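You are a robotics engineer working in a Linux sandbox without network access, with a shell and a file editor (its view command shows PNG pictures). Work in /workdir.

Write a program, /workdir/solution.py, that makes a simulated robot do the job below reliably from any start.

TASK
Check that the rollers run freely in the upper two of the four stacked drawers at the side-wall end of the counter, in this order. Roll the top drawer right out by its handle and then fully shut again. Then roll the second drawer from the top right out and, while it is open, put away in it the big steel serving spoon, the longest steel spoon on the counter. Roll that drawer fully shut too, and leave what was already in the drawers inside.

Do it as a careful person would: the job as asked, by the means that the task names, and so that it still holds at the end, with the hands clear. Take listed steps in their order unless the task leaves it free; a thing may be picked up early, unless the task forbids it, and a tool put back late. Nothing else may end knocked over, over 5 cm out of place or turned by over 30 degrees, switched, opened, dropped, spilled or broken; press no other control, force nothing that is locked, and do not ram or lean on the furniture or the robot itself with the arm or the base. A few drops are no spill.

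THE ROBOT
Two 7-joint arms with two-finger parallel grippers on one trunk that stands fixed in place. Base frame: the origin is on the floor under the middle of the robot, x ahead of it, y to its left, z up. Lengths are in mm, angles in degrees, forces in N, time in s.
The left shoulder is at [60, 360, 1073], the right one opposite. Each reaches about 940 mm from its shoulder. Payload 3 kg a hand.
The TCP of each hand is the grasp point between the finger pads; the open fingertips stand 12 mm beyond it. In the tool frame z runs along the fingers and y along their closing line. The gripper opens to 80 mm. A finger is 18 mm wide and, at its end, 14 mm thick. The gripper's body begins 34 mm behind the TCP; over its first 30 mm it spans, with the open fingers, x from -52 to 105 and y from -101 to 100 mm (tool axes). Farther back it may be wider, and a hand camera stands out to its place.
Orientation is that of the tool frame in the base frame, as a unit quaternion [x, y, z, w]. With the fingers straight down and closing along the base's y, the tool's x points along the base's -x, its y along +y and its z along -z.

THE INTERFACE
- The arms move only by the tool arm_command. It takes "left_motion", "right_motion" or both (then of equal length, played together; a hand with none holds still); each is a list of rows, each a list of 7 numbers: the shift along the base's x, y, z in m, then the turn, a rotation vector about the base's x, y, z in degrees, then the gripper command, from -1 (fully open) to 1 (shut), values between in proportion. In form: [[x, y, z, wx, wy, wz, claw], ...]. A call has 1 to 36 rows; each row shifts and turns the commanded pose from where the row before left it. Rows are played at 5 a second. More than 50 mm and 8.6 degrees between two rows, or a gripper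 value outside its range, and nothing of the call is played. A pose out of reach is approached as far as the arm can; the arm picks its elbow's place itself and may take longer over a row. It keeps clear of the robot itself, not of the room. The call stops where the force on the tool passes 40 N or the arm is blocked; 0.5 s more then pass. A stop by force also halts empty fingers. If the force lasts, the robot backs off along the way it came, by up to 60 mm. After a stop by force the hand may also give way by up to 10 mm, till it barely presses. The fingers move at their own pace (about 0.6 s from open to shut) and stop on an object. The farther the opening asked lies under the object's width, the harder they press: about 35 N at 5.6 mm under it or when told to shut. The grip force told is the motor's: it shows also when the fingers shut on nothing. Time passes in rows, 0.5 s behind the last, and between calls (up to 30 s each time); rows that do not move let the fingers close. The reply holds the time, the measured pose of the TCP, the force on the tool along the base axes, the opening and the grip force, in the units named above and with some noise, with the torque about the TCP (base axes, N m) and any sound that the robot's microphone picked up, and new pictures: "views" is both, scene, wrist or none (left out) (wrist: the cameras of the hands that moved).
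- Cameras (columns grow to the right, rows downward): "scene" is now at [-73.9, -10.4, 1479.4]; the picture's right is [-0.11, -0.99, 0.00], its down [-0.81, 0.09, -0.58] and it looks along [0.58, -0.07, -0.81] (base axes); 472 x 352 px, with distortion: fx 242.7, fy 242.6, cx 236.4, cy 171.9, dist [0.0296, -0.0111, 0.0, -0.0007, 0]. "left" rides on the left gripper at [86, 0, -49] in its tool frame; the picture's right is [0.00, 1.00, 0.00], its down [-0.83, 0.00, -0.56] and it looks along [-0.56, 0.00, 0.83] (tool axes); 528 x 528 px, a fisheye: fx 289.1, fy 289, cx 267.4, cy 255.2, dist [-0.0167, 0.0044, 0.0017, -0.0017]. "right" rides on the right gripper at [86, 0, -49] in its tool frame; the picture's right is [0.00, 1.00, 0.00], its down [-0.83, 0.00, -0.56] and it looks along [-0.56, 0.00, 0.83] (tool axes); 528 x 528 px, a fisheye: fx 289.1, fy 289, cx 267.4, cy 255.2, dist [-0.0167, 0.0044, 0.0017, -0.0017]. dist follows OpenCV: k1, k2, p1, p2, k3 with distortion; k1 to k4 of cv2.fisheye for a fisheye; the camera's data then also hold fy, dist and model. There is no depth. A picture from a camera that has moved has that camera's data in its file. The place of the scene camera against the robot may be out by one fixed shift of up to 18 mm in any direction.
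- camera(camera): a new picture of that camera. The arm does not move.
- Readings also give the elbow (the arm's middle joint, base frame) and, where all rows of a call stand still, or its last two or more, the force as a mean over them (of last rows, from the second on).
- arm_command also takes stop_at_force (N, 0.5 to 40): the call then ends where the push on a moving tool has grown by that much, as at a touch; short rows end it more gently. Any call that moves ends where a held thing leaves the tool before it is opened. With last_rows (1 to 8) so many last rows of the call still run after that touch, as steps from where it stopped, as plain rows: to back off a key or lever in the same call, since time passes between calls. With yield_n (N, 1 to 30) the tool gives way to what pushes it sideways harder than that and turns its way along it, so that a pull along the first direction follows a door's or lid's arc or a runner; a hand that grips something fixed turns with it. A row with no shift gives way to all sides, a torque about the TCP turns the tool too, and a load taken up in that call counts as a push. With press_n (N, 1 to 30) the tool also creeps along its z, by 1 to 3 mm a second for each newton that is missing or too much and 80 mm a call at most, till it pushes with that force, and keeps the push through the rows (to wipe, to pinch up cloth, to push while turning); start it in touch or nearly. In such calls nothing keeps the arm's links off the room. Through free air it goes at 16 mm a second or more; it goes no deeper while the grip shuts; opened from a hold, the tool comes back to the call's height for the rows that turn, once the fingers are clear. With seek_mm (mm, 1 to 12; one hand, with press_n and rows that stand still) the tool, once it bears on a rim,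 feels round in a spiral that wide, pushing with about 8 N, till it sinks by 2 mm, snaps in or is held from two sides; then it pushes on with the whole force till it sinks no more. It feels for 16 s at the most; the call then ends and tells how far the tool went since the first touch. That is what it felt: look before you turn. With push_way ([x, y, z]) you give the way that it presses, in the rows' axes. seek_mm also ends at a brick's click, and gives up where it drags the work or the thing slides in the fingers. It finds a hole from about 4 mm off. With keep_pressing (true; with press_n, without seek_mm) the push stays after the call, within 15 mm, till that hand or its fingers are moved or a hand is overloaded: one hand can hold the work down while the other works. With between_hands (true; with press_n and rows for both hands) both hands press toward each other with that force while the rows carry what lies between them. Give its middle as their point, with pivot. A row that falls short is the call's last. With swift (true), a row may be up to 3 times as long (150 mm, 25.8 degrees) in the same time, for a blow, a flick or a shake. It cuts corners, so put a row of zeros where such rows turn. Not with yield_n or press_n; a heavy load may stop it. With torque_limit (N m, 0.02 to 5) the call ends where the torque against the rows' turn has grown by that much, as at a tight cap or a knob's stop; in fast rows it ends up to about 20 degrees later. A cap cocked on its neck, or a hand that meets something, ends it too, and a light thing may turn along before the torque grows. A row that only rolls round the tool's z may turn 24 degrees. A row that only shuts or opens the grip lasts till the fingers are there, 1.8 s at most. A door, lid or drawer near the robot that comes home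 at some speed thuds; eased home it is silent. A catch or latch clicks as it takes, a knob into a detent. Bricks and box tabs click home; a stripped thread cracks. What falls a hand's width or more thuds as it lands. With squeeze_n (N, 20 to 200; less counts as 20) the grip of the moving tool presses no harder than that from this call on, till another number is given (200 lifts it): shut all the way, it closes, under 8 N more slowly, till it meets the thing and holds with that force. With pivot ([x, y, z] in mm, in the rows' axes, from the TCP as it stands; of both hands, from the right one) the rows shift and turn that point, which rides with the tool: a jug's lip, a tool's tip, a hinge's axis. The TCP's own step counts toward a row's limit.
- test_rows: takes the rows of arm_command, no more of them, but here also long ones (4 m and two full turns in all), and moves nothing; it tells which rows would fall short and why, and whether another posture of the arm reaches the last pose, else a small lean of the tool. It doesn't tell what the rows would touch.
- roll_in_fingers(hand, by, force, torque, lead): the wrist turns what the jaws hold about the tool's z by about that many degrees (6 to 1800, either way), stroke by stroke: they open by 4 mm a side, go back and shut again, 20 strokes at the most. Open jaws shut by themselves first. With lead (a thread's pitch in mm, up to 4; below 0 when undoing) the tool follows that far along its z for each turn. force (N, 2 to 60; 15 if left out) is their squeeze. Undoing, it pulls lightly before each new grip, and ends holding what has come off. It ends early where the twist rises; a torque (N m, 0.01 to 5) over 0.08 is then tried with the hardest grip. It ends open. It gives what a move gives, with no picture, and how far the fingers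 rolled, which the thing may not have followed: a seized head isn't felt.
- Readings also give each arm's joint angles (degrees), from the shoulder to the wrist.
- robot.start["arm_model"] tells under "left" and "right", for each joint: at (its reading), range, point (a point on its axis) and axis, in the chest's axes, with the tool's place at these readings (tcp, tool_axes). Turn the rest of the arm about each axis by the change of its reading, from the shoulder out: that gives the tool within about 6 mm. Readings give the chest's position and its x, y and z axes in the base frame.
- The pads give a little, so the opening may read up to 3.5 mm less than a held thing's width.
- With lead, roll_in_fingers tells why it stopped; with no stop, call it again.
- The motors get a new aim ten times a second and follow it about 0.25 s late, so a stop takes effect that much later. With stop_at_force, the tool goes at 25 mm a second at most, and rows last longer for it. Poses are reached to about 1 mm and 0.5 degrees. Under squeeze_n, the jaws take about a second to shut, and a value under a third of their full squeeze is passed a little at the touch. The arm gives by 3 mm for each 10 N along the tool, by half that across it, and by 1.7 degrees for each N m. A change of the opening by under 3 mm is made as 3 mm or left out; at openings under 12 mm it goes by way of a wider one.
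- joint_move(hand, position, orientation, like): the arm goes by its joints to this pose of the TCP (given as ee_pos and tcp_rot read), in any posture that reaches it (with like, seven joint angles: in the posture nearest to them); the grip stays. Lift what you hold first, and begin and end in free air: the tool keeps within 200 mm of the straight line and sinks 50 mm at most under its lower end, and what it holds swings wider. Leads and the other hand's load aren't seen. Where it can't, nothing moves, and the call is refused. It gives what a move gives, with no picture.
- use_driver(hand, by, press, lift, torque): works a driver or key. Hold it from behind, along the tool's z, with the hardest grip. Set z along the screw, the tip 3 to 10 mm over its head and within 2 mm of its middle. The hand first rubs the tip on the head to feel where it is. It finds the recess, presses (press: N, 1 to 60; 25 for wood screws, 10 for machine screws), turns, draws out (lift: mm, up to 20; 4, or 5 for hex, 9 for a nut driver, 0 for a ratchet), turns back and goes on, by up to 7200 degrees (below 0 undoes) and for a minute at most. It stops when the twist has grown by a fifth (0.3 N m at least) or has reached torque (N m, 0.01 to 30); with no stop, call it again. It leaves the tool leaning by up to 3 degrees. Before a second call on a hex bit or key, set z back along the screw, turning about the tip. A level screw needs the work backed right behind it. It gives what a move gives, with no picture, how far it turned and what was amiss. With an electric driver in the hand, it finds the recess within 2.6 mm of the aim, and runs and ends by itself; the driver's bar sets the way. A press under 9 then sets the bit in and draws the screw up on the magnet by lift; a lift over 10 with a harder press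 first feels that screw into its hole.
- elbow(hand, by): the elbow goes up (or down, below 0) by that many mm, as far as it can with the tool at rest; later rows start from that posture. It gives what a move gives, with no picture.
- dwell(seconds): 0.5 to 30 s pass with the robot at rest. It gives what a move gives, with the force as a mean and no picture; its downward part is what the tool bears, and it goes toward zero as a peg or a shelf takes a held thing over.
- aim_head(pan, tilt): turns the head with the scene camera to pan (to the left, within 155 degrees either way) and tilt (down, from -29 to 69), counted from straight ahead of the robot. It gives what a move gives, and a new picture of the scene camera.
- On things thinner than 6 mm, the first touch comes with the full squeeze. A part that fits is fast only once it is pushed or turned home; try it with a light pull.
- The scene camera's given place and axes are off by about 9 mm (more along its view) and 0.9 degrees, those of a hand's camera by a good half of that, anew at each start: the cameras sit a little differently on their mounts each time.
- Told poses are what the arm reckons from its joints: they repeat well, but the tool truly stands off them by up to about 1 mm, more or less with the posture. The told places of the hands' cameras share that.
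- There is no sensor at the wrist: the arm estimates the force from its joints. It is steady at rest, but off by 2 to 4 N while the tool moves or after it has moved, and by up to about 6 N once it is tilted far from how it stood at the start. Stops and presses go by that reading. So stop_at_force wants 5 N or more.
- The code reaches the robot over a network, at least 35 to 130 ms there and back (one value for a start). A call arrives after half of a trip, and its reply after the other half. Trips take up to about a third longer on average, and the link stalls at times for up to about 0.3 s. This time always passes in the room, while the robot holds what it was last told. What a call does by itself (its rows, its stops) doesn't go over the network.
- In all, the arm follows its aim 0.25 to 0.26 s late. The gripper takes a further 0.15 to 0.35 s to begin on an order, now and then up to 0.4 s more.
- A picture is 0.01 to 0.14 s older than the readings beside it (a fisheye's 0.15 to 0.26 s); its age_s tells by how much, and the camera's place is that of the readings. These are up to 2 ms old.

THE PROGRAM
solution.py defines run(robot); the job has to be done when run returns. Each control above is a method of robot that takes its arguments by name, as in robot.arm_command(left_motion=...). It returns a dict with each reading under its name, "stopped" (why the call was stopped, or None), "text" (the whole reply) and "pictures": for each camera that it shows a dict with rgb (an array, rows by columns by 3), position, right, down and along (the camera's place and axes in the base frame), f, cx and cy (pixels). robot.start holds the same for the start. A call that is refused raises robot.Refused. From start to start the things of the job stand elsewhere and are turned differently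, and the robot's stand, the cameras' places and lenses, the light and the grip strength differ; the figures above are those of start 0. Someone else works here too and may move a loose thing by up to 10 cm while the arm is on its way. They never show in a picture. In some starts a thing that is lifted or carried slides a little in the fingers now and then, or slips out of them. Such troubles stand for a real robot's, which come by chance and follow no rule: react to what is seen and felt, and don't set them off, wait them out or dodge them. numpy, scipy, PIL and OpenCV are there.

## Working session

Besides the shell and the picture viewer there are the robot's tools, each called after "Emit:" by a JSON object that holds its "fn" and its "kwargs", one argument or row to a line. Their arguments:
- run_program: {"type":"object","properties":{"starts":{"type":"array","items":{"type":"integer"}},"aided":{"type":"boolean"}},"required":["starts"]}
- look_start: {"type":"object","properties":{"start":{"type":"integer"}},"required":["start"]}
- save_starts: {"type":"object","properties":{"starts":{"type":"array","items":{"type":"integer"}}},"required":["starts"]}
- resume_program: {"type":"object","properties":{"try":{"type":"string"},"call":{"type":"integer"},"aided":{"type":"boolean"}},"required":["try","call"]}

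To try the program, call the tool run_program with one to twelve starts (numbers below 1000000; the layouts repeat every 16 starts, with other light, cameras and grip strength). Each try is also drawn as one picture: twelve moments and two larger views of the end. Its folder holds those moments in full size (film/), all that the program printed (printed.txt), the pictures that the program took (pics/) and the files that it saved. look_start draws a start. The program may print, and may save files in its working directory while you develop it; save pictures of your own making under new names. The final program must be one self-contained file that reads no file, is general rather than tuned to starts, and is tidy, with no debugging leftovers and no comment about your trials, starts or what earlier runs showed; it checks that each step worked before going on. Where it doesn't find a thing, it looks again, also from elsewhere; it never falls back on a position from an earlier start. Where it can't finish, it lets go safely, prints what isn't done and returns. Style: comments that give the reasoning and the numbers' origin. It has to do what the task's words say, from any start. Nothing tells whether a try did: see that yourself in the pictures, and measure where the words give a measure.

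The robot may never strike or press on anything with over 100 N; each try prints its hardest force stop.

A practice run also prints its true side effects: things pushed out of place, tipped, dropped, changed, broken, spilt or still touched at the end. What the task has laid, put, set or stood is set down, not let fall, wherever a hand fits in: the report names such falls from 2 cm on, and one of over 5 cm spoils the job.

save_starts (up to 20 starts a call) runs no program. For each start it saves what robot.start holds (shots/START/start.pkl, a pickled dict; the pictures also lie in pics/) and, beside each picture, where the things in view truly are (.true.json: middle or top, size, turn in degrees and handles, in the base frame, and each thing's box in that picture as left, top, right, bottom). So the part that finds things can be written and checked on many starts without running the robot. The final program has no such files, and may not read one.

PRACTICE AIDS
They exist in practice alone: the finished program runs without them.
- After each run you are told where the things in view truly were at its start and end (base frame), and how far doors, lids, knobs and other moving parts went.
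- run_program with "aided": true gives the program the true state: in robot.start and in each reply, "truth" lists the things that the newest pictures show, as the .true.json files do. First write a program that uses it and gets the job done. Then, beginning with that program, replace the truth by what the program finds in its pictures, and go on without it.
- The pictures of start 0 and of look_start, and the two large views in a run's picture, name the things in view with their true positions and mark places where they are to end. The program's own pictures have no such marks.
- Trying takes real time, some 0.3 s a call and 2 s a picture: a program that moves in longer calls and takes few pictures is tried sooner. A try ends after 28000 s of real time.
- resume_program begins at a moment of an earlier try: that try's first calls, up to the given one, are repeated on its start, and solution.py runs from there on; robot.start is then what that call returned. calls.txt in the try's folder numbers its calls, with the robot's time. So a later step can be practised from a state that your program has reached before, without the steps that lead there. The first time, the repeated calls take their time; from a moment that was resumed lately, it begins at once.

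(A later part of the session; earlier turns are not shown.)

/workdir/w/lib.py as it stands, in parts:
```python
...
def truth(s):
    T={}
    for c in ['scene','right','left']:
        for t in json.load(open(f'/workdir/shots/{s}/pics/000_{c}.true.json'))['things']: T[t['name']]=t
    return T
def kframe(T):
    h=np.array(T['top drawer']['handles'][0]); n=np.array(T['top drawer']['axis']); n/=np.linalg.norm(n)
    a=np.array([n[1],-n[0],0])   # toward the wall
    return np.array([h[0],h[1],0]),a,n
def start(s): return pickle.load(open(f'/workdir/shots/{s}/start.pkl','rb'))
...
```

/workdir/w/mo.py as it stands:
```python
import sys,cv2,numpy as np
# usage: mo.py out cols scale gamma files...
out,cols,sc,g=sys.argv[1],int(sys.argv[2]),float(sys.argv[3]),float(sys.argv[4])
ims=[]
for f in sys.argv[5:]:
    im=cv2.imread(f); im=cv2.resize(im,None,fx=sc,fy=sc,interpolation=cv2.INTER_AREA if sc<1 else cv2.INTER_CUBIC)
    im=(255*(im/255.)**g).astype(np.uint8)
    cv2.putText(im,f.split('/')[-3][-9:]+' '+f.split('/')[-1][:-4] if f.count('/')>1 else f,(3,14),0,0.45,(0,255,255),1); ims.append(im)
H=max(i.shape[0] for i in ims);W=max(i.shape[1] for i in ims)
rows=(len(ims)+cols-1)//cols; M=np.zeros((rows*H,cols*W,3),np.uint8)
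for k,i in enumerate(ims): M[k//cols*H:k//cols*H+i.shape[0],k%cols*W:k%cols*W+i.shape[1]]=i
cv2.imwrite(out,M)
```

Emit:
{"fn": "run_program", "kwargs": {
  "starts": [9],
  "aided": true
}}

```text
start 9: the program ran to its end; ended at 56 s after 28 calls; force stops 0; side effects: none; picture: runs/004_start9/film.png
truly, at the start (base frame, mm): top drawer middle [771.0, -292.0, 779.0], slid to 0.0 (shut 0.0, open 475.0); second drawer middle [771.0, -292.0, 635.0], slid to 0.0 (shut 0.0, open 475.0); serving spoon middle [599.0, -278.0, 916.0], turned -14.0 degrees
truly, at the end (base frame, mm): top drawer middle [771.0, -292.0, 779.0], slid to -0.0 (shut 0.0, open 475.0); second drawer middle [771.0, -292.0, 635.0], slid to 0.0 (shut 0.0, open 475.0); serving spoon middle [599.0, -278.0, 916.0], turned -14.0 degrees; third drawer middle [771.0, -292.0, 491.0], slid to 0.0 (shut 0.0, open 475.0)
truly, parts that move: top drawer slides from 0 (shut) to 475 (open) mm: 0 at the start, 0 to 347.6 on the way, -0 at the end; second drawer slides from 0 (shut) to 475 (open) mm: 0 at the start, 0 to 348.3 on the way, 0 at the end; third drawer slides from 0 (shut) to 475 (open) mm: 0 at the start, 0 to 0 on the way, 0 at the end
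53.0]
left_tcp_rot: [-0.001, 0.707, -0.707, 0.001]
left_contact_force: [1.4, -4.0, 0.2]
left_ft_torque: [-0.07, 0.0, -0.37]
left_gripper_width: 11.3
left_grasp_force: 28.2
left_joint angles: [3.9, 65.2, -4.7, 125.8, 91.3, 94.6, -100.9]
left_elbow: [381.0, 344.8, 1131.1]
right_ee_pos: [508.4, -249.8, 1187.0]
right_tcp_rot: [-0.001, 1.0, -0.001, 0.001]
right_contact_force: [-0.7, 0.8, -0.1]
right_ft_torque: [0.01, -0.18, 0.0]
right_gripper_width: 79.9
right_grasp_force: 0.0
right_joint angles: [7.2, -18.1, 5.8, 120.8, 1.8, 77.1, 12.2]
right_elbow: [39.0, -353.9, 1399.0]
left joints allow a turn about the tool's z of: [100.0, -220.0]
chest position: [-0.1, -0.0, 1073.0]
chest axes: [[1.0, 0.0, 0.0], [0.0, 1.0, 0.0], [0.0, 0.0, 1.0]]
head pan, tilt: [-13.3, 48.1]
stopped in row 11 (left hand): the force on the tool changed by as much as was asked; the commanded pose now lies on the row's line, as far along as the tool got
50.0 None [ 44.8  41.4 652.7] F [-2.3 -0.6 -0.5] 11.3 28.0 [17.3, 78.3, 6.4, 79.3, 105.1, 77.4, -70.2] []
52.4 stopped in row 9 (left hand): the force on the tool changed by as much as was asked; the commanded pose now lies on the row's line, as far along as the tool got [ 44.8   9.3 652.8] F [-1.3 -4.7  0.1] 11.3 28.0 [18.8, 82.2, 7.0, 70.6, 104.9, 75.3, -65.9] ['click']
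time_s: 52.4
left_ee_pos: [621.1, -79.7, 652.8]
left_tcp_rot: [-0.001, -0.707, 0.707, 0.001]
left_contact_force: [2.4, -4.2, 0.1]
left_ft_torque: [0.04, 0.16, -0.36]
left_gripper_width: 11.3
left_grasp_force: 28.0
left_joint angles: [18.8, 82.2, 7.0, 70.6, 104.9, 75.3, -65.9]
left_elbow: [363.9, 245.8, 1034.9]
right_ee_pos: [508.4, -249.7, 1187.1]
right_tcp_rot: [-0.001, 1.0, 0.0, 0.001]
right_contact_force: [-0.6, 0.7, -1.3]
right_ft_torque: [0.03, -0.05, 0.08]
right_gripper_width: 79.9
right_grasp_force: 0.1
right_joint angles: [7.2, -18.1, 5.8, 120.8, 1.8, 77.1, 12.2]
right_elbow: [39.0, -353.9, 1399.0]
left joints allow a turn about the tool's z of: [140.0, -180.0]
chest position: [-0.1, -0.0, 1073.0]
chest axes: [[1.0, 0.0, 0.0], [0.0, 1.0, 0.0], [0.0, 0.0, 1.0]]
head pan, tilt: [-13.3, 48.1]
heard: click
stopped in row 9 (left hand): the force on the tool changed by as much as was asked; the commanded pose now lies on the row's line, as far along as the tool got
54.0 None [ 44.8   9.3 652.8] F [-1.  -5.1  0.1] 40.3 0.0 [18.8, 82.2, 7.0, 70.6, 104.9, 75.3, -65.9] []
55.5 None [ 44.7  67.5 652.8] F [-2.5 -4.4  1.2] 40.3 0.2 [15.2, 75.8, 7.0, 85.3, 104.1, 78.4, -73.5] []
```

```bash
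cd /workdir; grep -E '^[0-9]' runs/004_start9/printed.txt | sed 's/stopped in row.*tool got/STOP/'; python3 w/mo.py w/o.png 3 1 0.6 $(ls runs/004_start9/pics/*.png | tail -n +4 | grep -v scene | tail -n 6) $(ls runs/004_start9/pics/*.png | grep scene | sed -n '4p;6p;7p')
```

```text
3.4 None [ 44.7  64.5 796.8] F [ 0.1 -4.1 -2.3] 79.9 0.0 [15.8, 52.8, 6.4, 104.3, 106.4, 77.9, -69.5] []
5.0 None [ 44.7  64.5 796.8] F [ 0.4 -4.  -2.4] 40.1 0.1 [15.8, 52.7, 6.4, 104.3, 106.4, 77.9, -69.4] []
6.6 None [ 44.1   6.8 796.3] F [-0.9 -4.2  0.7] 40.1 0.2 [18.3, 58.7, 7.2, 91.9, 106.6, 74.3, -63.8] []
8.6 None [ 45.2   7.7 796.3] F [-0.4 -4.2  0.7] 11.3 28.4 [18.2, 58.6, 7.2, 92.1, 106.6, 74.3, -63.9] []
10.2 None [ 45.2  82.9 796.6] F [ 0.3 -2.1  1. ] 11.3 28.1 [14.1, 51.2, 7.0, 107.8, 105.7, 78.4, -71.2] []
12.4 None [ 45.1 157.7 796.5] F [-1.7 -4.9 -0.6] 11.3 27.7 [11.7, 45.6, 4.6, 120.7, 103.8, 83.2, -77.4] []
13.9 None [ 45.2 232.9 796.5] F [-2.2 -4.6 -4.8] 11.3 27.7 [8.1, 41.4, 2.5, 131.6, 99.8, 87.0, -83.3] []
15.3 None [ 45.2 307.9 796.6] F [-0.5 -5.9 -2.2] 11.3 28.3 [4.5, 38.7, -0.8, 140.5, 93.8, 90.3, -89.2] []
18.4 STOP [ 45.  356.2 796.4] F [-0.6 -3.4 -0.2] 11.3 28.2 [3.1, 37.9, -4.6, 145.2, 89.3, 92.8, -93.0] []
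23.3 None [ 45.   38.9 796.7] F [-0.7 -6.5 -1.1] 11.3 28.3 [16.5, 55.3, 7.1, 99.0, 106.2, 76.1, -66.9] []
25.8 STOP [ 44.8   8.4 796.5] F [-2.3 -3.5  0.3] 11.3 28.6 [17.8, 58.6, 7.6, 92.2, 106.1, 74.1, -63.8] ['click']
28.5 None [ 45.    8.1 797. ] F [-1.2 -4.3  0. ] 40.3 0.1 [17.8, 58.5, 7.6, 92.1, 106.1, 74.1, -63.7] []
29.9 None [ 44.6  66.5 796.9] F [-1.  -6.5 -0.6] 40.3 0.1 [14.6, 52.6, 7.6, 104.7, 105.6, 77.2, -69.6] []
31.7 None [ 45.   67.4 653.3] F [-1.5 -4.7 -1.2] 40.3 0.0 [15.9, 75.7, 6.1, 85.4, 104.8, 79.1, -73.2] []
32.9 None [ 44.7  67.5 653.1] F [-2.3 -4.5 -1.1] 40.3 0.0 [15.9, 75.6, 6.1, 85.5, 104.9, 78.9, -73.3] []
34.5 None [ 45.1   8.9 652.9] F [-0.8 -5.2  0.3] 40.3 0.0 [18.8, 82.2, 7.0, 70.6, 104.8, 75.2, -65.7] []
36.5 None [ 45.    8.8 652.8] F [-0.1 -5.   0.6] 11.3 27.8 [18.8, 82.2, 7.0, 70.7, 104.9, 75.1, -65.8] []
38.0 None [ 44.9  83.7 652.8] F [-1.2 -6.3  1.6] 11.3 28.0 [15.2, 74.2, 5.7, 89.0, 104.8, 80.0, -75.2] []
39.4 None [ 44.6 159.6 652.9] F [-1.6 -6.  -1.7] 11.3 27.9 [11.3, 69.3, 4.5, 102.6, 102.4, 84.0, -82.9] []
40.8 None [ 44.9 233.6 652.8] F [-0.9 -9.5 -0.2] 11.3 27.6 [8.8, 66.3, 1.5, 113.2, 99.5, 88.5, -89.7] []
42.2 None [ 44.9 309.4 652.9] F [ -2.4 -10.   -1.6] 11.3 28.0 [6.3, 65.1, -2.4, 121.6, 95.2, 92.7, -96.4] []
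45.3 STOP [ 44.7 358.1 653. ] F [-1.8 -3.8  0.2] 11.3 28.2 [3.9, 65.2, -4.7, 125.8, 91.3, 94.6, -100.9] []
50.0 None [ 44.8  41.4 652.7] F [-2.3 -0.6 -0.5] 11.3 28.0 [17.3, 78.3, 6.4, 79.3, 105.1, 77.4, -70.2] []
52.4 STOP [ 44.8   9.3 652.8] F [-1.3 -4.7  0.1] 11.3 28.0 [18.8, 82.2, 7.0, 70.6, 104.9, 75.3, -65.9] ['click']
54.0 None [ 44.8   9.3 652.8] F [-1.  -5.1  0.1] 40.3 0.0 [18.8, 82.2, 7.0, 70.6, 104.9, 75.3, -65.9] []
55.5 None [ 44.7  67.5 652.8] F [-2.5 -4.4  1.2] 40.3 0.2 [15.2, 75.8, 7.0, 85.3, 104.1, 78.4, -73.5] []
```

View /workdir/w/o.png

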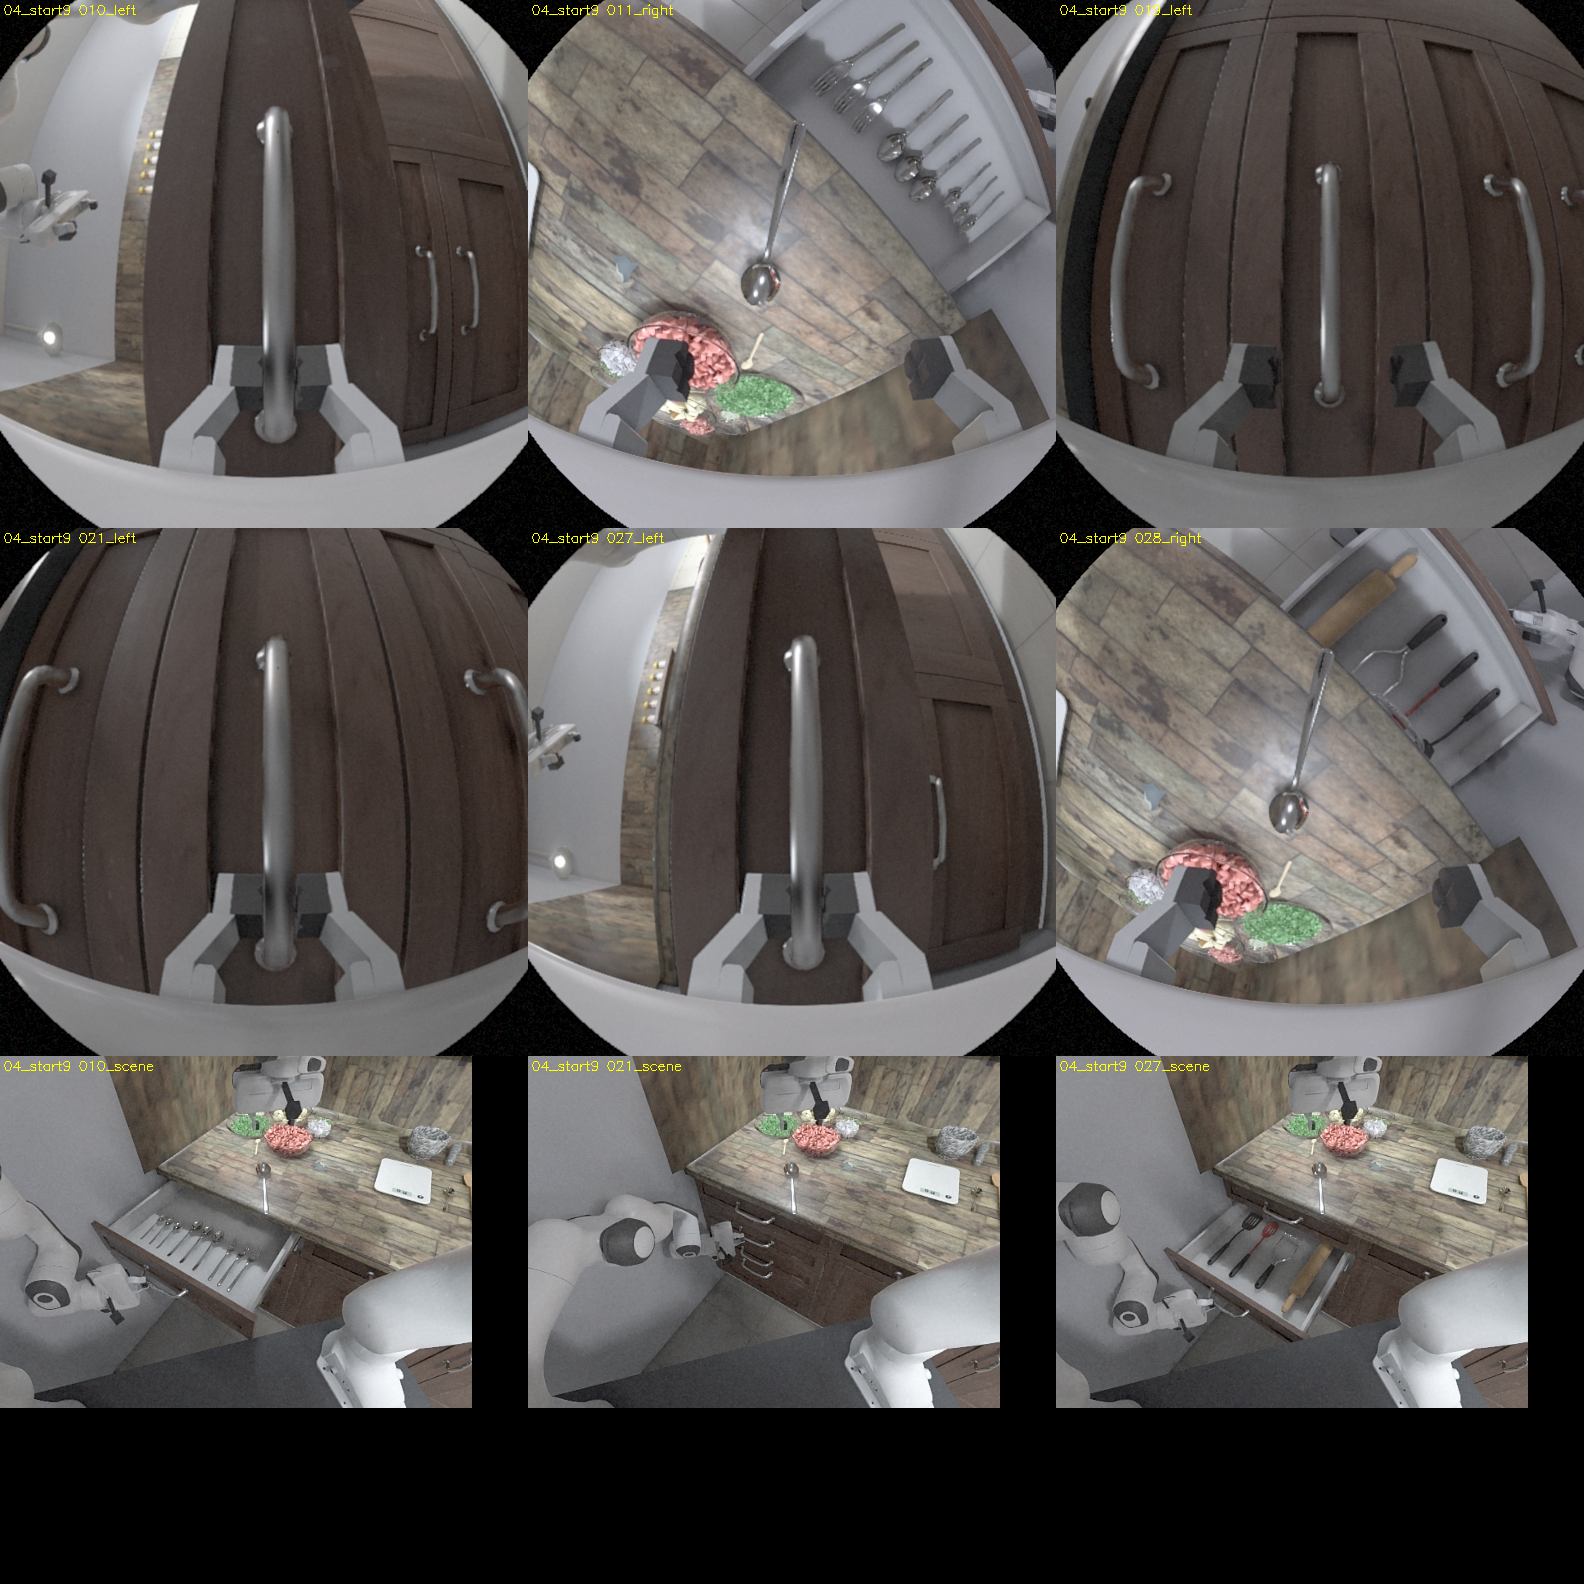

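```bash
cd /workdir/w; cat > a.py <<'E'
from lib import *; from kin import *
import re
np.set_printoptions(linewidth=200,suppress=True,precision=1)
S=start(9); arm=Arm(S['arm_model']['left'])
Q=[eval(re.findall(r'\[[^\]]*\]',l)[2]) for l in open('../runs/004_start9/printed.txt') if l[0].isdigit()]
Q=np.radians(Q); P,R,J=arm.fk(Q)
q=Q[:1].copy()
for i in range(1,len(Q)):
    for t in np.linspace(0,1,10)[1:]:
        q,e=arm.ik(q,(P[i-1]*(1-t)+P[i]*t)[None],R[i][None],it=4)
    if i in(3,5,7,8,10,13,16,18,21,23): print(np.degrees(Q[i]),np.degrees(q[0]-Q[i]))
o,a,n=kframe(truth(9)); print([( (P[i]-o)@a,(P[i]-o)@n,P[i][2]) for i in (3,8,21)])
E
python3 a.py
```

```text
[ 18.2  58.6   7.2  92.1 106.6  74.3 -63.9] [ 0.3 -0.  -0.4  0.   0.2  0.2  0.1]
[ 11.7  45.6   4.6 120.7 103.8  83.2 -77.4] [ 0. -0. -0.  0.  0.  0.  0.]
[  4.5  38.7  -0.8 140.5  93.8  90.3 -89.2] [ 0.9  0.  -0.8  0.   0.3  0.5  0. ]
[  3.1  37.9  -4.6 145.2  89.3  92.8 -93. ] [ 0.  0. -0. -0.  0.  0. -0.]
[ 17.8  58.6   7.6  92.2 106.1  74.1 -63.8] [ 0.7 -0.1 -0.9  0.   0.6  0.5  0.1]
[ 15.9  75.7   6.1  85.4 104.8  79.1 -73.2] [ 1.  -0.1 -1.2  0.1  1.   0.8  0.2]
[ 18.8  82.2   7.   70.7 104.9  75.1 -65.8] [ 1.2 -0.1 -1.6  0.1  1.6  1.   0.2]
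[ 11.3  69.3   4.5 102.6 102.4  84.  -82.9] [ 1.6 -0.1 -1.5  0.1  1.2  1.2  0.2]
[   3.9   65.2   -4.7  125.8   91.3   94.6 -100.9] [ 1.5  0.1 -1.1  0.   0.8  1.2  0. ]
[ 18.8  82.2   7.   70.6 104.9  75.3 -65.9] [ 1.2 -0.1 -1.6  0.1  1.6  1.   0.2]
[(np.float64(44.5209776540497), np.float64(7.817938760184642), np.float64(796.5601278744195)), (np.float64(44.95777200847028), np.float64(355.7553375332679), np.float64(796.5956445655349)), (np.float64(44.75370152209381), np.float64(358.02660567740793), np.float64(652.8441833942207))]
```

```bash
cd /workdir; mkdir -p src; cat > src/10_model.py <<'E'
import itertools

import cv2
import numpy as np
from scipy import ndimage, optimize
from scipy.spatial.transform import Rotation

UP = np.array([0.0, 0.0, 1.0])

# The furniture, in mm, measured in hand-camera pictures and by touch. It is given in the
# stack's own axes: a along the counter toward the side wall, n out of the drawers, z up,
# with the origin on the floor under the middle of the handle bars.
HANDLE_Z = (797.0, 653.0, 509.0, 406.0)
TRAVEL = 475.0
FRONT_N = -28.0
FRONT_HALF = (285.0, 70.0)
COUNTER_N, COUNTER_Z = -14.0, 905.0
WALL_A = 290.0

# The robot's own deck (a plate that carries both arms), measured in head-camera pictures.
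DECK = (-220.0, -490.0, 712.0), (170.0, 490.0, 740.0)


class Trouble(Exception):
    """A step could not be done; the message says which."""


def unit(v):
    return v / np.linalg.norm(v, axis=-1, keepdims=True)


def turn(axis, degrees):
    return Rotation.from_rotvec(np.asarray(axis) * degrees, degrees=True).as_matrix()


def tool_axes(z, x):
    """The tool orientation with the fingers along z and the camera on the side of x."""
    z = unit(z)
    x = unit(x - z * (x @ z))
    return np.stack([x, np.cross(z, x), z], 1)


def box_distance(points, low, high):
    out = np.maximum(np.array(low) - points, points - np.array(high))
    return np.linalg.norm(np.maximum(out, 0), axis=-1) + np.minimum(out.max(-1), 0)


class Stack:
    """Where the stack of drawers stands in the base frame."""

    def __init__(self, x, y, heading):
        self.place = np.array([x, y, heading])
        self.origin = np.array([x, y, 0.0])
        self.n = np.array([np.cos(heading), np.sin(heading), 0.0])
        self.a = np.cross(self.n, UP)
        self.axes = np.stack([self.a, self.n, UP])

    def point(self, local):
        return self.origin + np.asarray(local, float) @ self.axes

    def local(self, points):
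        return (np.asarray(points, float) - self.origin) @ self.axes.T


class ArmModel:
    """Kinematics of one arm and balls that cover its links, for many postures at once."""

    def __init__(self, model, chest):
        self.zero, self.limits = np.radians(model["at"]), np.radians(model["range"])
        self.points, self.axes = np.array(model["point"]) + chest, unit(np.array(model["axis"]))
        self.tcp = np.array(model["tcp"]) + chest
        self.tool = Rotation.from_matrix(np.array(model["tool_axes"]).T).as_matrix()
        self.cross = np.cross(np.eye(3)[None], self.axes[:, None])
        p, axis, down = self.points, self.axes, self.tool[:, 2]
        upper = unit(p[2] - p[1])
        fore = axis[4] * np.sign(axis[4] @ (p[4] - p[3]))
        bulge = axis[5] * np.sign(axis[5] @ np.cross(down, p[4] - p[6]))
        wrist_top = p[6] - down * ((p[6] - p[4]) @ down)
        # (joint that carries it, centre, radius); sizes from pictures of the arms and hands.
        balls = [(1, p[1] + d * upper, 62) for d in (100, 170, 240)]
        balls += [(3, p[3] + d * axis[3], 58) for d in (-60, 0, 60)]
        balls += [(4, p[4] - d * fore + side * bulge, r) for d, side, r in (
            (290, 0, 60), (220, 0, 60), (150, 70, 45), (80, 85, 40), (0, 80, 52), (0, 20, 55))]
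        balls += [(5, wrist_top + d * down, 48) for d in (-35, 15)] + [(6, wrist_top + 70 * down, 50)]
        hand = [(0, y, -52, 21) for y in (-83, -42, 0, 42, 83)]
        hand += [(0, y, -85, 28) for y in (-72, -30, 30, 72)] + [(0, y, -122, 32) for y in (-55, 55)]
        hand += [(88, 0, -53, 21), (55, 0, -78, 12), (-40, 0, -50, 17), (-40, 0, -72, 17)]
        balls += [(6, self.tcp + self.tool @ ball[:3], ball[3]) for ball in hand]
        self.link, self.centres, self.radii = (np.array(column) for column in zip(*balls))

    def _frames(self, q):
        rot, shift = np.tile(np.eye(3), (len(q), 1, 1)), np.zeros((len(q), 3))
        rots, shifts = [], []
        for i, k in enumerate(self.cross):
            angle = (q[:, i] - self.zero[i])[:, None, None]
            step = np.eye(3) + np.sin(angle) * k + (1 - np.cos(angle)) * (k @ k)
            shift = shift + np.einsum("nij,nj->ni", rot, self.points[i] - step @ self.points[i])
            rot = rot @ step
            rots.append(rot)
            shifts.append(shift)
        return np.stack(rots, 1), np.stack(shifts, 1)

    def balls(self, q):
        rots, shifts = self._frames(q)
        return np.einsum("nkij,kj->nki", rots[:, self.link], self.centres) + shifts[:, self.link]

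    def follow(self, q, position, orientation):
        """The postures that a small step to these poses leads to, and the miss in mm.

        The robot's controller takes the least joint motion, and so does this.
        """
        lever = 300.0  # mm that weigh as much as a radian
        for _ in range(3):
            rots, shifts = self._frames(q)
            tcp = rots[:, 6] @ self.tcp + shifts[:, 6]
            rest = orientation @ (rots[:, 6] @ self.tool).transpose(0, 2, 1)
            twist = (rest - rest.transpose(0, 2, 1))[:, (2, 0, 1), (1, 2, 0)] / 2
            error = np.concatenate([(position - tcp) / lever, twist], 1)
            axes = np.einsum("nkij,kj->nki", rots, self.axes)
            pivots = np.einsum("nkij,kj->nki", rots, self.points) + shifts
            jac = np.concatenate([np.cross(axes, tcp[:, None] - pivots) / lever, axes], 2)
            gram = jac.transpose(0, 2, 1) @ jac + 1e-3 * np.eye(6)
            q = q + np.clip((jac @ np.linalg.solve(gram, error[..., None]))[..., 0], -0.3, 0.3)
        return q, lever * np.linalg.norm(error, axis=1)

    def slack(self, q):
        """Degrees left to the nearest joint limit, or to the stretched elbow at 27 degrees."""
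        to_limits = np.minimum(q - self.limits[:, 0], self.limits[:, 1] - q).min(1)
        return np.degrees(np.minimum(to_limits, q[:, 3] - np.radians(27)))
E
cat > src/20_motion.py <<'E'


class Hand:
    """One arm: its readings, rehearsal of moves against the room, and the moves themselves."""

    def __init__(self, job, name):
        self.job, self.name = job, name
        start = job.robot.start
        self.model = ArmModel(start["arm_model"][name], np.array(start["chest position"]))
        self.claw = -1.0

    def reading(self, what):
        return np.array(self.job.state[f"{self.name}_{what}"], float)

    @property
    def position(self):
        return self.reading("ee_pos")

    @property
    def orientation(self):
        return Rotation.from_quat(self.reading("tcp_rot")).as_matrix()

    @property
    def joints(self):
        return np.radians(self.reading("joint angles"))

    def clearance(self, q, slid):
        """The least gap in mm between the arm and the room or the rest of the robot."""
        model, balls = self.model, self.model.balls(q)
        local = self.job.stack.local(balls)
        far, (half_width, half_height) = 3000, FRONT_HALF
        gaps = [WALL_A - local[..., 0], box_distance(balls, *DECK),
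                box_distance(local, (-far, -far, COUNTER_Z - 37), (far, COUNTER_N, COUNTER_Z)),
                box_distance(local, (-far, -far, 0), (far, FRONT_N, COUNTER_Z))]
        for z, out in zip(HANDLE_Z, slid):
            front = FRONT_N + out
            if out:
                gaps += [box_distance(local, (low, -far, z - half_height), (high, front, z + top))
                         for low, high, top in ((-half_width, -250, 50), (250, half_width, 50), (-250, 250, -55))]
                gaps.append(box_distance(local, (-half_width, front - 35, z - half_height),
                                         (half_width, front, z + half_height)))
            gaps.append(box_distance(local, (-72, front, z - 6), (72, out + 3, z + 6)))
        for hand in self.job.hands.values():
            shoulder = hand.model.points[0]
            post = box_distance(balls, shoulder - 333 * UP, shoulder) - 80
            gaps.append(np.where(model.link >= 4, post, far) if hand is self else post)
            if hand is not self:
                others = hand.model.balls(hand.joints[None])[0]
                apart = np.sqrt(np.maximum((balls ** 2).sum(-1)[..., None] + (others ** 2).sum(-1)
                                           - 2 * balls @ others.T, 0))
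                gaps.append((apart - hand.model.radii).min(-1) - 20)
        return (np.min(gaps, 0) - model.radii).min(1)

    def rehearse(self, paths, q=None):
        """Rates paths, each a list of (position, orientation, how far the two drawers are out)."""
        q = np.tile(self.joints, (len(paths), 1)) if q is None else q
        alive = np.arange(len(paths))
        gap, slack = np.full(len(paths), 999.0), np.full(len(paths), 999.0)
        crowding = np.zeros(len(paths))
        position, orientation = np.tile(self.position, (len(paths), 1)), np.tile(self.orientation, (len(paths), 1, 1))
        slid = np.array(self.job.slid, float)
        for leg in zip(*paths):
            goal, goal_orientation = np.array([w[0] for w in leg]), np.array([w[1] for w in leg])
            goal_slid = np.array(leg[0][2], float)
            swing = Rotation.from_matrix(goal_orientation @ orientation.transpose(0, 2, 1)).as_rotvec()
            length = np.maximum(np.linalg.norm(goal - position, axis=1) / 40, np.linalg.norm(swing, axis=1) / 0.15)
            steps = int(length[alive].max()) + 1
            for t in np.arange(1, steps + 1) / steps:
                aim = Rotation.from_rotvec(t * swing[alive]).as_matrix() @ orientation[alive]
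                q[alive], miss = self.model.follow(q[alive], (position + t * (goal - position))[alive], aim)
                here = np.where(miss < 3, self.clearance(q[alive], slid + t * (goal_slid - slid)), -99)
                gap[alive] = np.minimum(gap[alive], here)
                slack[alive] = np.minimum(slack[alive], self.model.slack(q[alive]))
                crowding[alive] += length[alive] / steps * (0.02 + np.clip(60 - here, 0, 60) / 600)
                alive = alive[(gap[alive] > 0) & (slack[alive] > 0)]
                if not len(alive):
                    return np.full(len(paths), -np.inf), gap, slack, q
            position, orientation, slid = goal, goal_orientation, goal_slid
        merit = np.full(len(paths), -np.inf)
        merit[alive] = (np.minimum(gap, 30) + 1.5 * np.minimum(slack, 18) - crowding)[alive]
        return merit, gap, slack, q

    def command(self, rows, **options):
        reply = self.job.robot.arm_command(**{f"{self.name}_motion": rows}, **options)
        self.job.state = reply
        return reply

    def move(self, position, orientation=None, speed=150.0, **options):
        """Goes straight to a pose; returns why it was stopped, if it was."""
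        shift = position - self.position
        swing = np.zeros(3) if orientation is None else Rotation.from_matrix(
            orientation @ self.orientation.T).as_rotvec(degrees=True)
        count = int(max(np.linalg.norm(shift) / (speed / 5), np.linalg.norm(swing) / (speed / 22))) + 1
        row = [*(shift / count / 1000).tolist(), *(swing / count).tolist(), self.claw]
        for done in range(0, count, 36):
            stopped = self.command([row] * min(36, count - done), **options)["stopped"]
            if stopped:
                return stopped
        return None

    def set_opening(self, width):
        self.claw = 1 - width / 40
        self.command([[0] * 6 + [self.claw]] * 4)
        return float(self.reading("gripper_width"))

    def picture(self):
        self.job.state = self.job.robot.dwell(seconds=0.5)
        return self.job.robot.camera(camera=self.name)["pictures"][self.name]
E
cat > w/fake.py <<'E'
"""offline stand-in: kinematics only"""
import sys,glob; sys.path.insert(0,'/workdir/w')
from lib import *
def load(files):
    ns={}; exec(compile(''.join(open(f).read() for f in files),'sol','exec'),ns); return type('M',(),ns),ns
E
cat > w/plan2.py <<'E'
from fake import *
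import time,types
M,ns=load(['../src/10_model.py','../src/20_motion.py']); globals().update(ns)
np.set_printoptions(linewidth=200,suppress=True)
def grip(st,pitch,yaw,flip):
    p,y=np.radians(pitch),np.radians(yaw); a,n=st.a,st.n
    b=np.cos(p)*n+np.sin(p)*UP
    return tool_axes(-(np.cos(y)*b+np.sin(y)*a),flip*a)
for s in map(int,sys.argv[1:]):
    S=start(s); o,a,n=kframe(truth(s)); job=types.SimpleNamespace(robot=types.SimpleNamespace(start=S),state=S,slid=[0,0])
    st=job.stack=Stack(*(o+6*n)[:2],np.arctan2(n[1],n[0])); job.hands={h:Hand(job,h) for h in('left','right')}
    cor=st.point((-285,FRONT_N,0)); trav=min(475,(cor[0]-170)/max(-n[0],1e-6)+15)
    for h,H in job.hands.items():
        t0=time.time(); paths=[];C=[]
        for pitch,yaw,off,flip,va,vn in itertools.product((0,10,18),(-45,-30,-15,0,15,30,45),(-45,0,45),(1,-1),(-60,40),(150,280)):
            if abs(yaw)>15 and not(yaw*flip<0 and yaw*off>0): continue
            R=grip(st,pitch,yaw,flip); P=lambda n,z:st.point((off,n,z))
            v1=(st.point((-30,130,1020)),tool_axes(-UP,st.n),(0,0))
            path=[v1,(st.point((va,vn,900)),grip(st,45,yaw/2,flip),(0,0))]
            for k,z in enumerate(HANDLE_Z[:2]):
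                sl=[0,0]; sl[k]=trav
                path+=[(P(70,z),R,(0,0)),(P(0,z),R,(0,0)),(P(trav,z),R,sl),(P(0,z),R,(0,0)),(P(70,z),R,(0,0))]
            paths.append(path[:-2]);C.append((pitch,yaw,off,flip,va,vn))
        m,g,sl,q=H.rehearse(paths); i=np.argmax(m)
        print(s,h,'trav %d'%trav,C[i],'merit %.0f gap %.0f slack %.0f'%(m[i],g[i],sl[i]),np.isfinite(m).sum(),len(m),np.degrees(q[i]).round(),'%.1fs'%(time.time()-t0))
E
cd w; python3 plan2.py $(seq 0 15) | grep -v inf
```

```text
1 left trav 475 (10, 0, -45, -1, -60, 280) merit 47 gap 27 slack 16 34 264 [ -21.   59.   -3.  137.  114.   89. -104.] 1.1s
2 left trav 454 (10, 15, 45, -1, 40, 280) merit 41 gap 25 slack 13 17 264 [  -7.   61.   -4.  141.  111.   92. -106.] 0.8s
3 left trav 475 (10, 0, -45, -1, -60, 280) merit 48 gap 27 slack 16 34 264 [ -19.   59.   -4.  137.  114.   90. -104.] 1.0s
4 left trav 475 (10, 0, 45, -1, 40, 280) merit 49 gap 27 slack 16 46 264 [ -18.   59.   -4.  138.  115.   91. -105.] 0.9s
5 left trav 475 (10, 15, -45, -1, -60, 280) merit 30 gap 17 slack 11 6 264 [  -8.   61.    3.  142.  116.   88. -110.] 0.8s
6 left trav 475 (10, 0, 0, -1, -60, 280) merit 49 gap 27 slack 17 51 264 [ -15.   60.   -7.  138.  116.   93. -103.] 0.8s
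7 right trav 475 (10, -15, -45, -1, -60, 150) merit 32 gap 19 slack 11 32 264 [ 28.  88.  33.  64. -88. 117.  70.] 0.9s
9 left trav 354 (10, 30, 45, -1, 40, 280) merit 44 gap 20 slack 18 29 264 [   4.   60.   -3.  136.  108.   89. -100.] 0.7s
12 left trav 454 (10, 15, 45, -1, -60, 280) merit 41 gap 25 slack 13 14 264 [  -7.   61.   -4.  141.  111.   92. -106.] 0.9s
13 left trav 454 (10, 15, 45, -1, 40, 280) merit 41 gap 25 slack 13 19 264 [  -6.   61.   -5.  141.  112.   92. -106.] 0.6s
15 left trav 454 (10, 15, 45, -1, 40, 150) merit 46 gap 25 slack 16 43 264 [ -23.   60.   -3.  138.   97.   85. -105.] 0.8s
```

```bash
cd /workdir/w; cat > plan3.py <<'E'
exec(open('plan2.py').read().split('for s in map')[0])
def mk(s):
    S=start(s); o,a,n=kframe(truth(s)); job=types.SimpleNamespace(robot=types.SimpleNamespace(start=S),state=S,slid=[0,0])
    st=job.stack=Stack(*(o+6*n)[:2],np.arctan2(n[1],n[0])); job.hands={h:Hand(job,h) for h in('left','right')}
    return job,st
if __name__=='__main__':
  for s in (0,8):
    job,st=mk(s); H=job.hands['left']; print(s,H.clearance(H.joints[None],(0,0)))
    for pitch,yaw,off in((10,0,-45),(15,0,-20),(20,0,-20)):
        R=grip(st,pitch,yaw,-1); P=lambda n,z:st.point((off,n,z))
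        path=[(st.point((-30,130,1020)),tool_axes(-UP,st.n),(0,0)),(st.point((-60,280,900)),grip(st,45,yaw/2,-1),(0,0)),(P(70,797),R,(0,0)),(P(0,797),R,(0,0)),(P(70,797),R,(0,0)),(P(70,653),R,(0,0)),(P(0,653),R,(0,0)),(P(450,653),R,(0,450))]
        for k in range(1,len(path)+1):
            m,g,sl,q=H.rehearse([path[:k]]); print('  ',k,g.round(),sl.round(),np.degrees(q[0]).round())
            if not np.isfinite(m[0]): break
E
python3 plan3.py
```

```text
0 [21.50160815]
   1 [-7.] [54.] [ 16.  11.  19. 113.  -4.  57.  -8.]
   1 [-7.] [54.] [ 16.  11.  19. 113.  -4.  57.  -8.]
   1 [-7.] [54.] [ 16.  11.  19. 113.  -4.  57.  -8.]
8 [81.31315335]
   1 [94.] [53.] [ 19.  33.  12.  80.  -7.  68. -13.]
   2 [94.] [30.] [ -3.  18.  32. 127. 134.   7. -63.]
   3 [94.] [12.] [ 11.  56.  18.  93. 151.  44. -88.]
   4 [27.] [12.] [ 17.  66.  17.  71. 149.  34. -84.]
   5 [27.] [12.] [ 11.  56.  18.  93. 151.  44. -88.]
   6 [27.] [12.] [ 15.  77.  15.  75. 149.  49. -89.]
   7 [27.] [7.] [ 23.  92.  13.  43. 145.  34. -78.]
   8 [-99.] [7.] [ 17.  82.  16.  64. 147.  43. -87.]
   1 [94.] [53.] [ 19.  33.  12.  80.  -7.  68. -13.]
   2 [94.] [30.] [ -3.  18.  32. 127. 134.   7. -63.]
   3 [92.] [16.] [ 11.  56.  18.  89. 148.  36. -84.]
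   4 [22.] [16.] [ 17.  67.  17.  66. 143.  26. -77.]
   5 [22.] [16.] [ 10.  56.  19.  89. 147.  36. -85.]
   6 [22.] [16.] [ 14.  77.  15.  72. 145.  41. -85.]
   7 [22.] [3.] [ 25.  96.  11.  32. 137.  25. -66.]
   8 [-99.] [3.] [  9.  80.  23.  68. 142.  36. -90.]
   1 [94.] [53.] [ 19.  33.  12.  80.  -7.  68. -13.]
   2 [94.] [30.] [ -3.  18.  32. 127. 134.   7. -63.]
   3 [83.] [17.] [ 12.  56.  18.  86. 146.  29. -82.]
   4 [13.] [17.] [ 18.  68.  18.  62. 138.  18. -73.]
   5 [13.] [17.] [ 11.  56.  19.  86. 146.  28. -83.]
   6 [13.] [17.] [ 15.  77.  15.  70. 144.  34. -84.]
   7 [-99.] [-1.] [ 28.  99.   9.  26. 129.  18. -55.]
```

```bash
cd /workdir/w; sed -i 's/for _ in range(3):/for _ in range(4):/; s/jac + 1e-3 \* np.eye(6)/jac + 2e-4 * np.eye(6)/' ../src/10_model.py; cat > plan4.py <<'E'
from plan3 import *
rng=np.random.default_rng(0)
for s in (8,5,7,1,0,9):
    job,st=mk(s); H=job.hands['left' if s!=7 else 'right']
    cor=st.point((-285,FRONT_N,0)); trav=min(475,(cor[0]-170)/max(-st.n[0],1e-6)+15)
    paths=[];C=[]
    for pitch,yaw,off,flip,k in itertools.product((0,5,10,15),(-45,-30,-15,0,15,30,45),(-45,0,45),(1,-1),range(10)):
        if abs(yaw)>15 and not(yaw*flip<0 and yaw*off>0): continue
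        R=grip(st,pitch,yaw,flip); P=lambda n,z:st.point((off,n,z))
        v=(rng.uniform(-200,120),rng.uniform(120,420),rng.uniform(800,1100),rng.uniform(20,70),rng.uniform(-40,40))
        path=[(st.point((-60,130,1020)),H.orientation,(0,0)),(st.point((-30,130,1020)),tool_axes(-UP,st.n),(0,0)),(st.point(v[:3]),grip(st,v[3],v[4],flip),(0,0))]
        for k,z in enumerate(HANDLE_Z[:2]):
            sl=[0,0]; sl[k]=trav
            path+=[(P(70,z),R,(0,0)),(P(0,z),R,(0,0)),(P(trav,z),R,sl),(P(0,z),R,(0,0)),(P(70,z),R,(0,0))]
        paths.append(path[:-2]);C.append((pitch,yaw,off,flip,np.round(v)))
    t0=time.time();m,g,sl,q=H.rehearse(paths)
    for i in np.argsort(-m)[:3]:
        print(s,C[i],'merit %.0f gap %.0f slack %.0f'%(m[i],g[i],sl[i]),np.isfinite(m).sum(),len(m),np.degrees(q[i]).round(),'%.1fs'%(time.time()-t0))
E
python3 plan4.py
```

```text
8 (5, 0, -45, -1, array([-176.,  412.,  972.,   37.,   27.])) merit 33 gap 28 slack 6 8 880 [ -10.   63.   -2.  138.  123.   98. -106.] 2.5s
8 (5, 0, -45, -1, array([ 96., 324., 981.,  43.,  -5.])) merit 32 gap 28 slack 5 8 880 [ -18.   63.    3.  137.  119.   93. -109.] 2.5s
8 (5, 0, -45, -1, array([-197.,  414.,  845.,   32.,   19.])) merit 31 gap 28 slack 5 8 880 [ -20.   63.    4.  137.  118.   91. -110.] 2.5s
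5 (10, 0, 45, -1, array([-200.,  307.,  930.,   68.,   25.])) merit 36 gap 27 slack 8 61 880 [   5.   61.   -9.  142.  134.  101. -100.] 2.1s
5 (10, 0, 45, -1, array([ 94., 362., 932.,  57.,  17.])) merit 35 gap 27 slack 8 61 880 [ -10.   60.   -0.  141.  126.   92. -106.] 2.1s
5 (10, 0, 45, -1, array([ -53.,  194., 1074.,   67.,   32.])) merit 35 gap 27 slack 7 61 880 [ -11.   60.    1.  141.  125.   91. -107.] 2.1s
7 (5, -15, -45, -1, array([-45., 174., 955.,  31.,   6.])) merit 31 gap 21 slack 9 51 880 [ 34.  90.  27.  58. -84. 118.  66.] 1.8s
7 (5, -15, -45, -1, array([-91., 216., 897.,  55.,  -4.])) merit 30 gap 20 slack 9 51 880 [ 35.  90.  26.  58. -83. 118.  66.] 1.8s
7 (10, -15, -45, -1, array([-23., 134., 899.,  20., -31.])) merit 30 gap 15 slack 12 51 880 [ 30.  87.  30.  64. -84. 115.  70.] 1.8s
1 (5, 0, -45, -1, array([-101.,  284., 1019.,   66.,    3.])) merit 47 gap 28 slack 15 130 880 [ -10.   64.  -11.  136.  118.  103. -102.] 2.4s
1 (10, 0, -45, -1, array([ -56.,  192., 1042.,   42.,   17.])) merit 46 gap 27 slack 15 130 880 [ -25.   59.   -0.  137.  112.   86. -105.] 2.4s
1 (5, 0, -45, -1, array([   9.,  318., 1041.,   51.,    2.])) merit 46 gap 28 slack 15 130 880 [ -16.   63.   -8.  135.  114.   99. -104.] 2.4s
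0 (0, -45, -45, 1, array([ 66., 245., 835.,  47.,   8.])) merit -inf gap -7 slack 53 0 880 [ 13.   6.  21. 117.  -3.  58.  36.] 0.4s
0 (0, -45, -45, 1, array([-164.,  254., 1099.,   34.,  -35.])) merit -inf gap -7 slack 53 0 880 [ 13.   6.  21. 117.  -3.  58.  36.] 0.4s
0 (0, -45, -45, 1, array([  75.,  174., 1047.,   27.,   -2.])) merit -inf gap -7 slack 53 0 880 [ 13.   6.  21. 117.  -3.  58.  36.] 0.4s
9 (10, 15, 45, -1, array([ 57., 274., 947.,  48.,   7.])) merit 37 gap 23 slack 12 32 880 [   5.   61.   -1.  142.  125.   94. -106.] 1.7s
9 (15, 30, 45, -1, array([ -63.,  239., 1077.,   28.,   25.])) merit 37 gap 15 slack 17 32 880 [  1.  57.   1. 138. 108.  81. -97.] 1.7s
9 (15, 30, 45, -1, array([ 109.,  329., 1069.,   68.,   -1.])) merit 35 gap 15 slack 16 32 880 [ 16.  58. -10. 139. 115.  92. -94.] 1.7s
```

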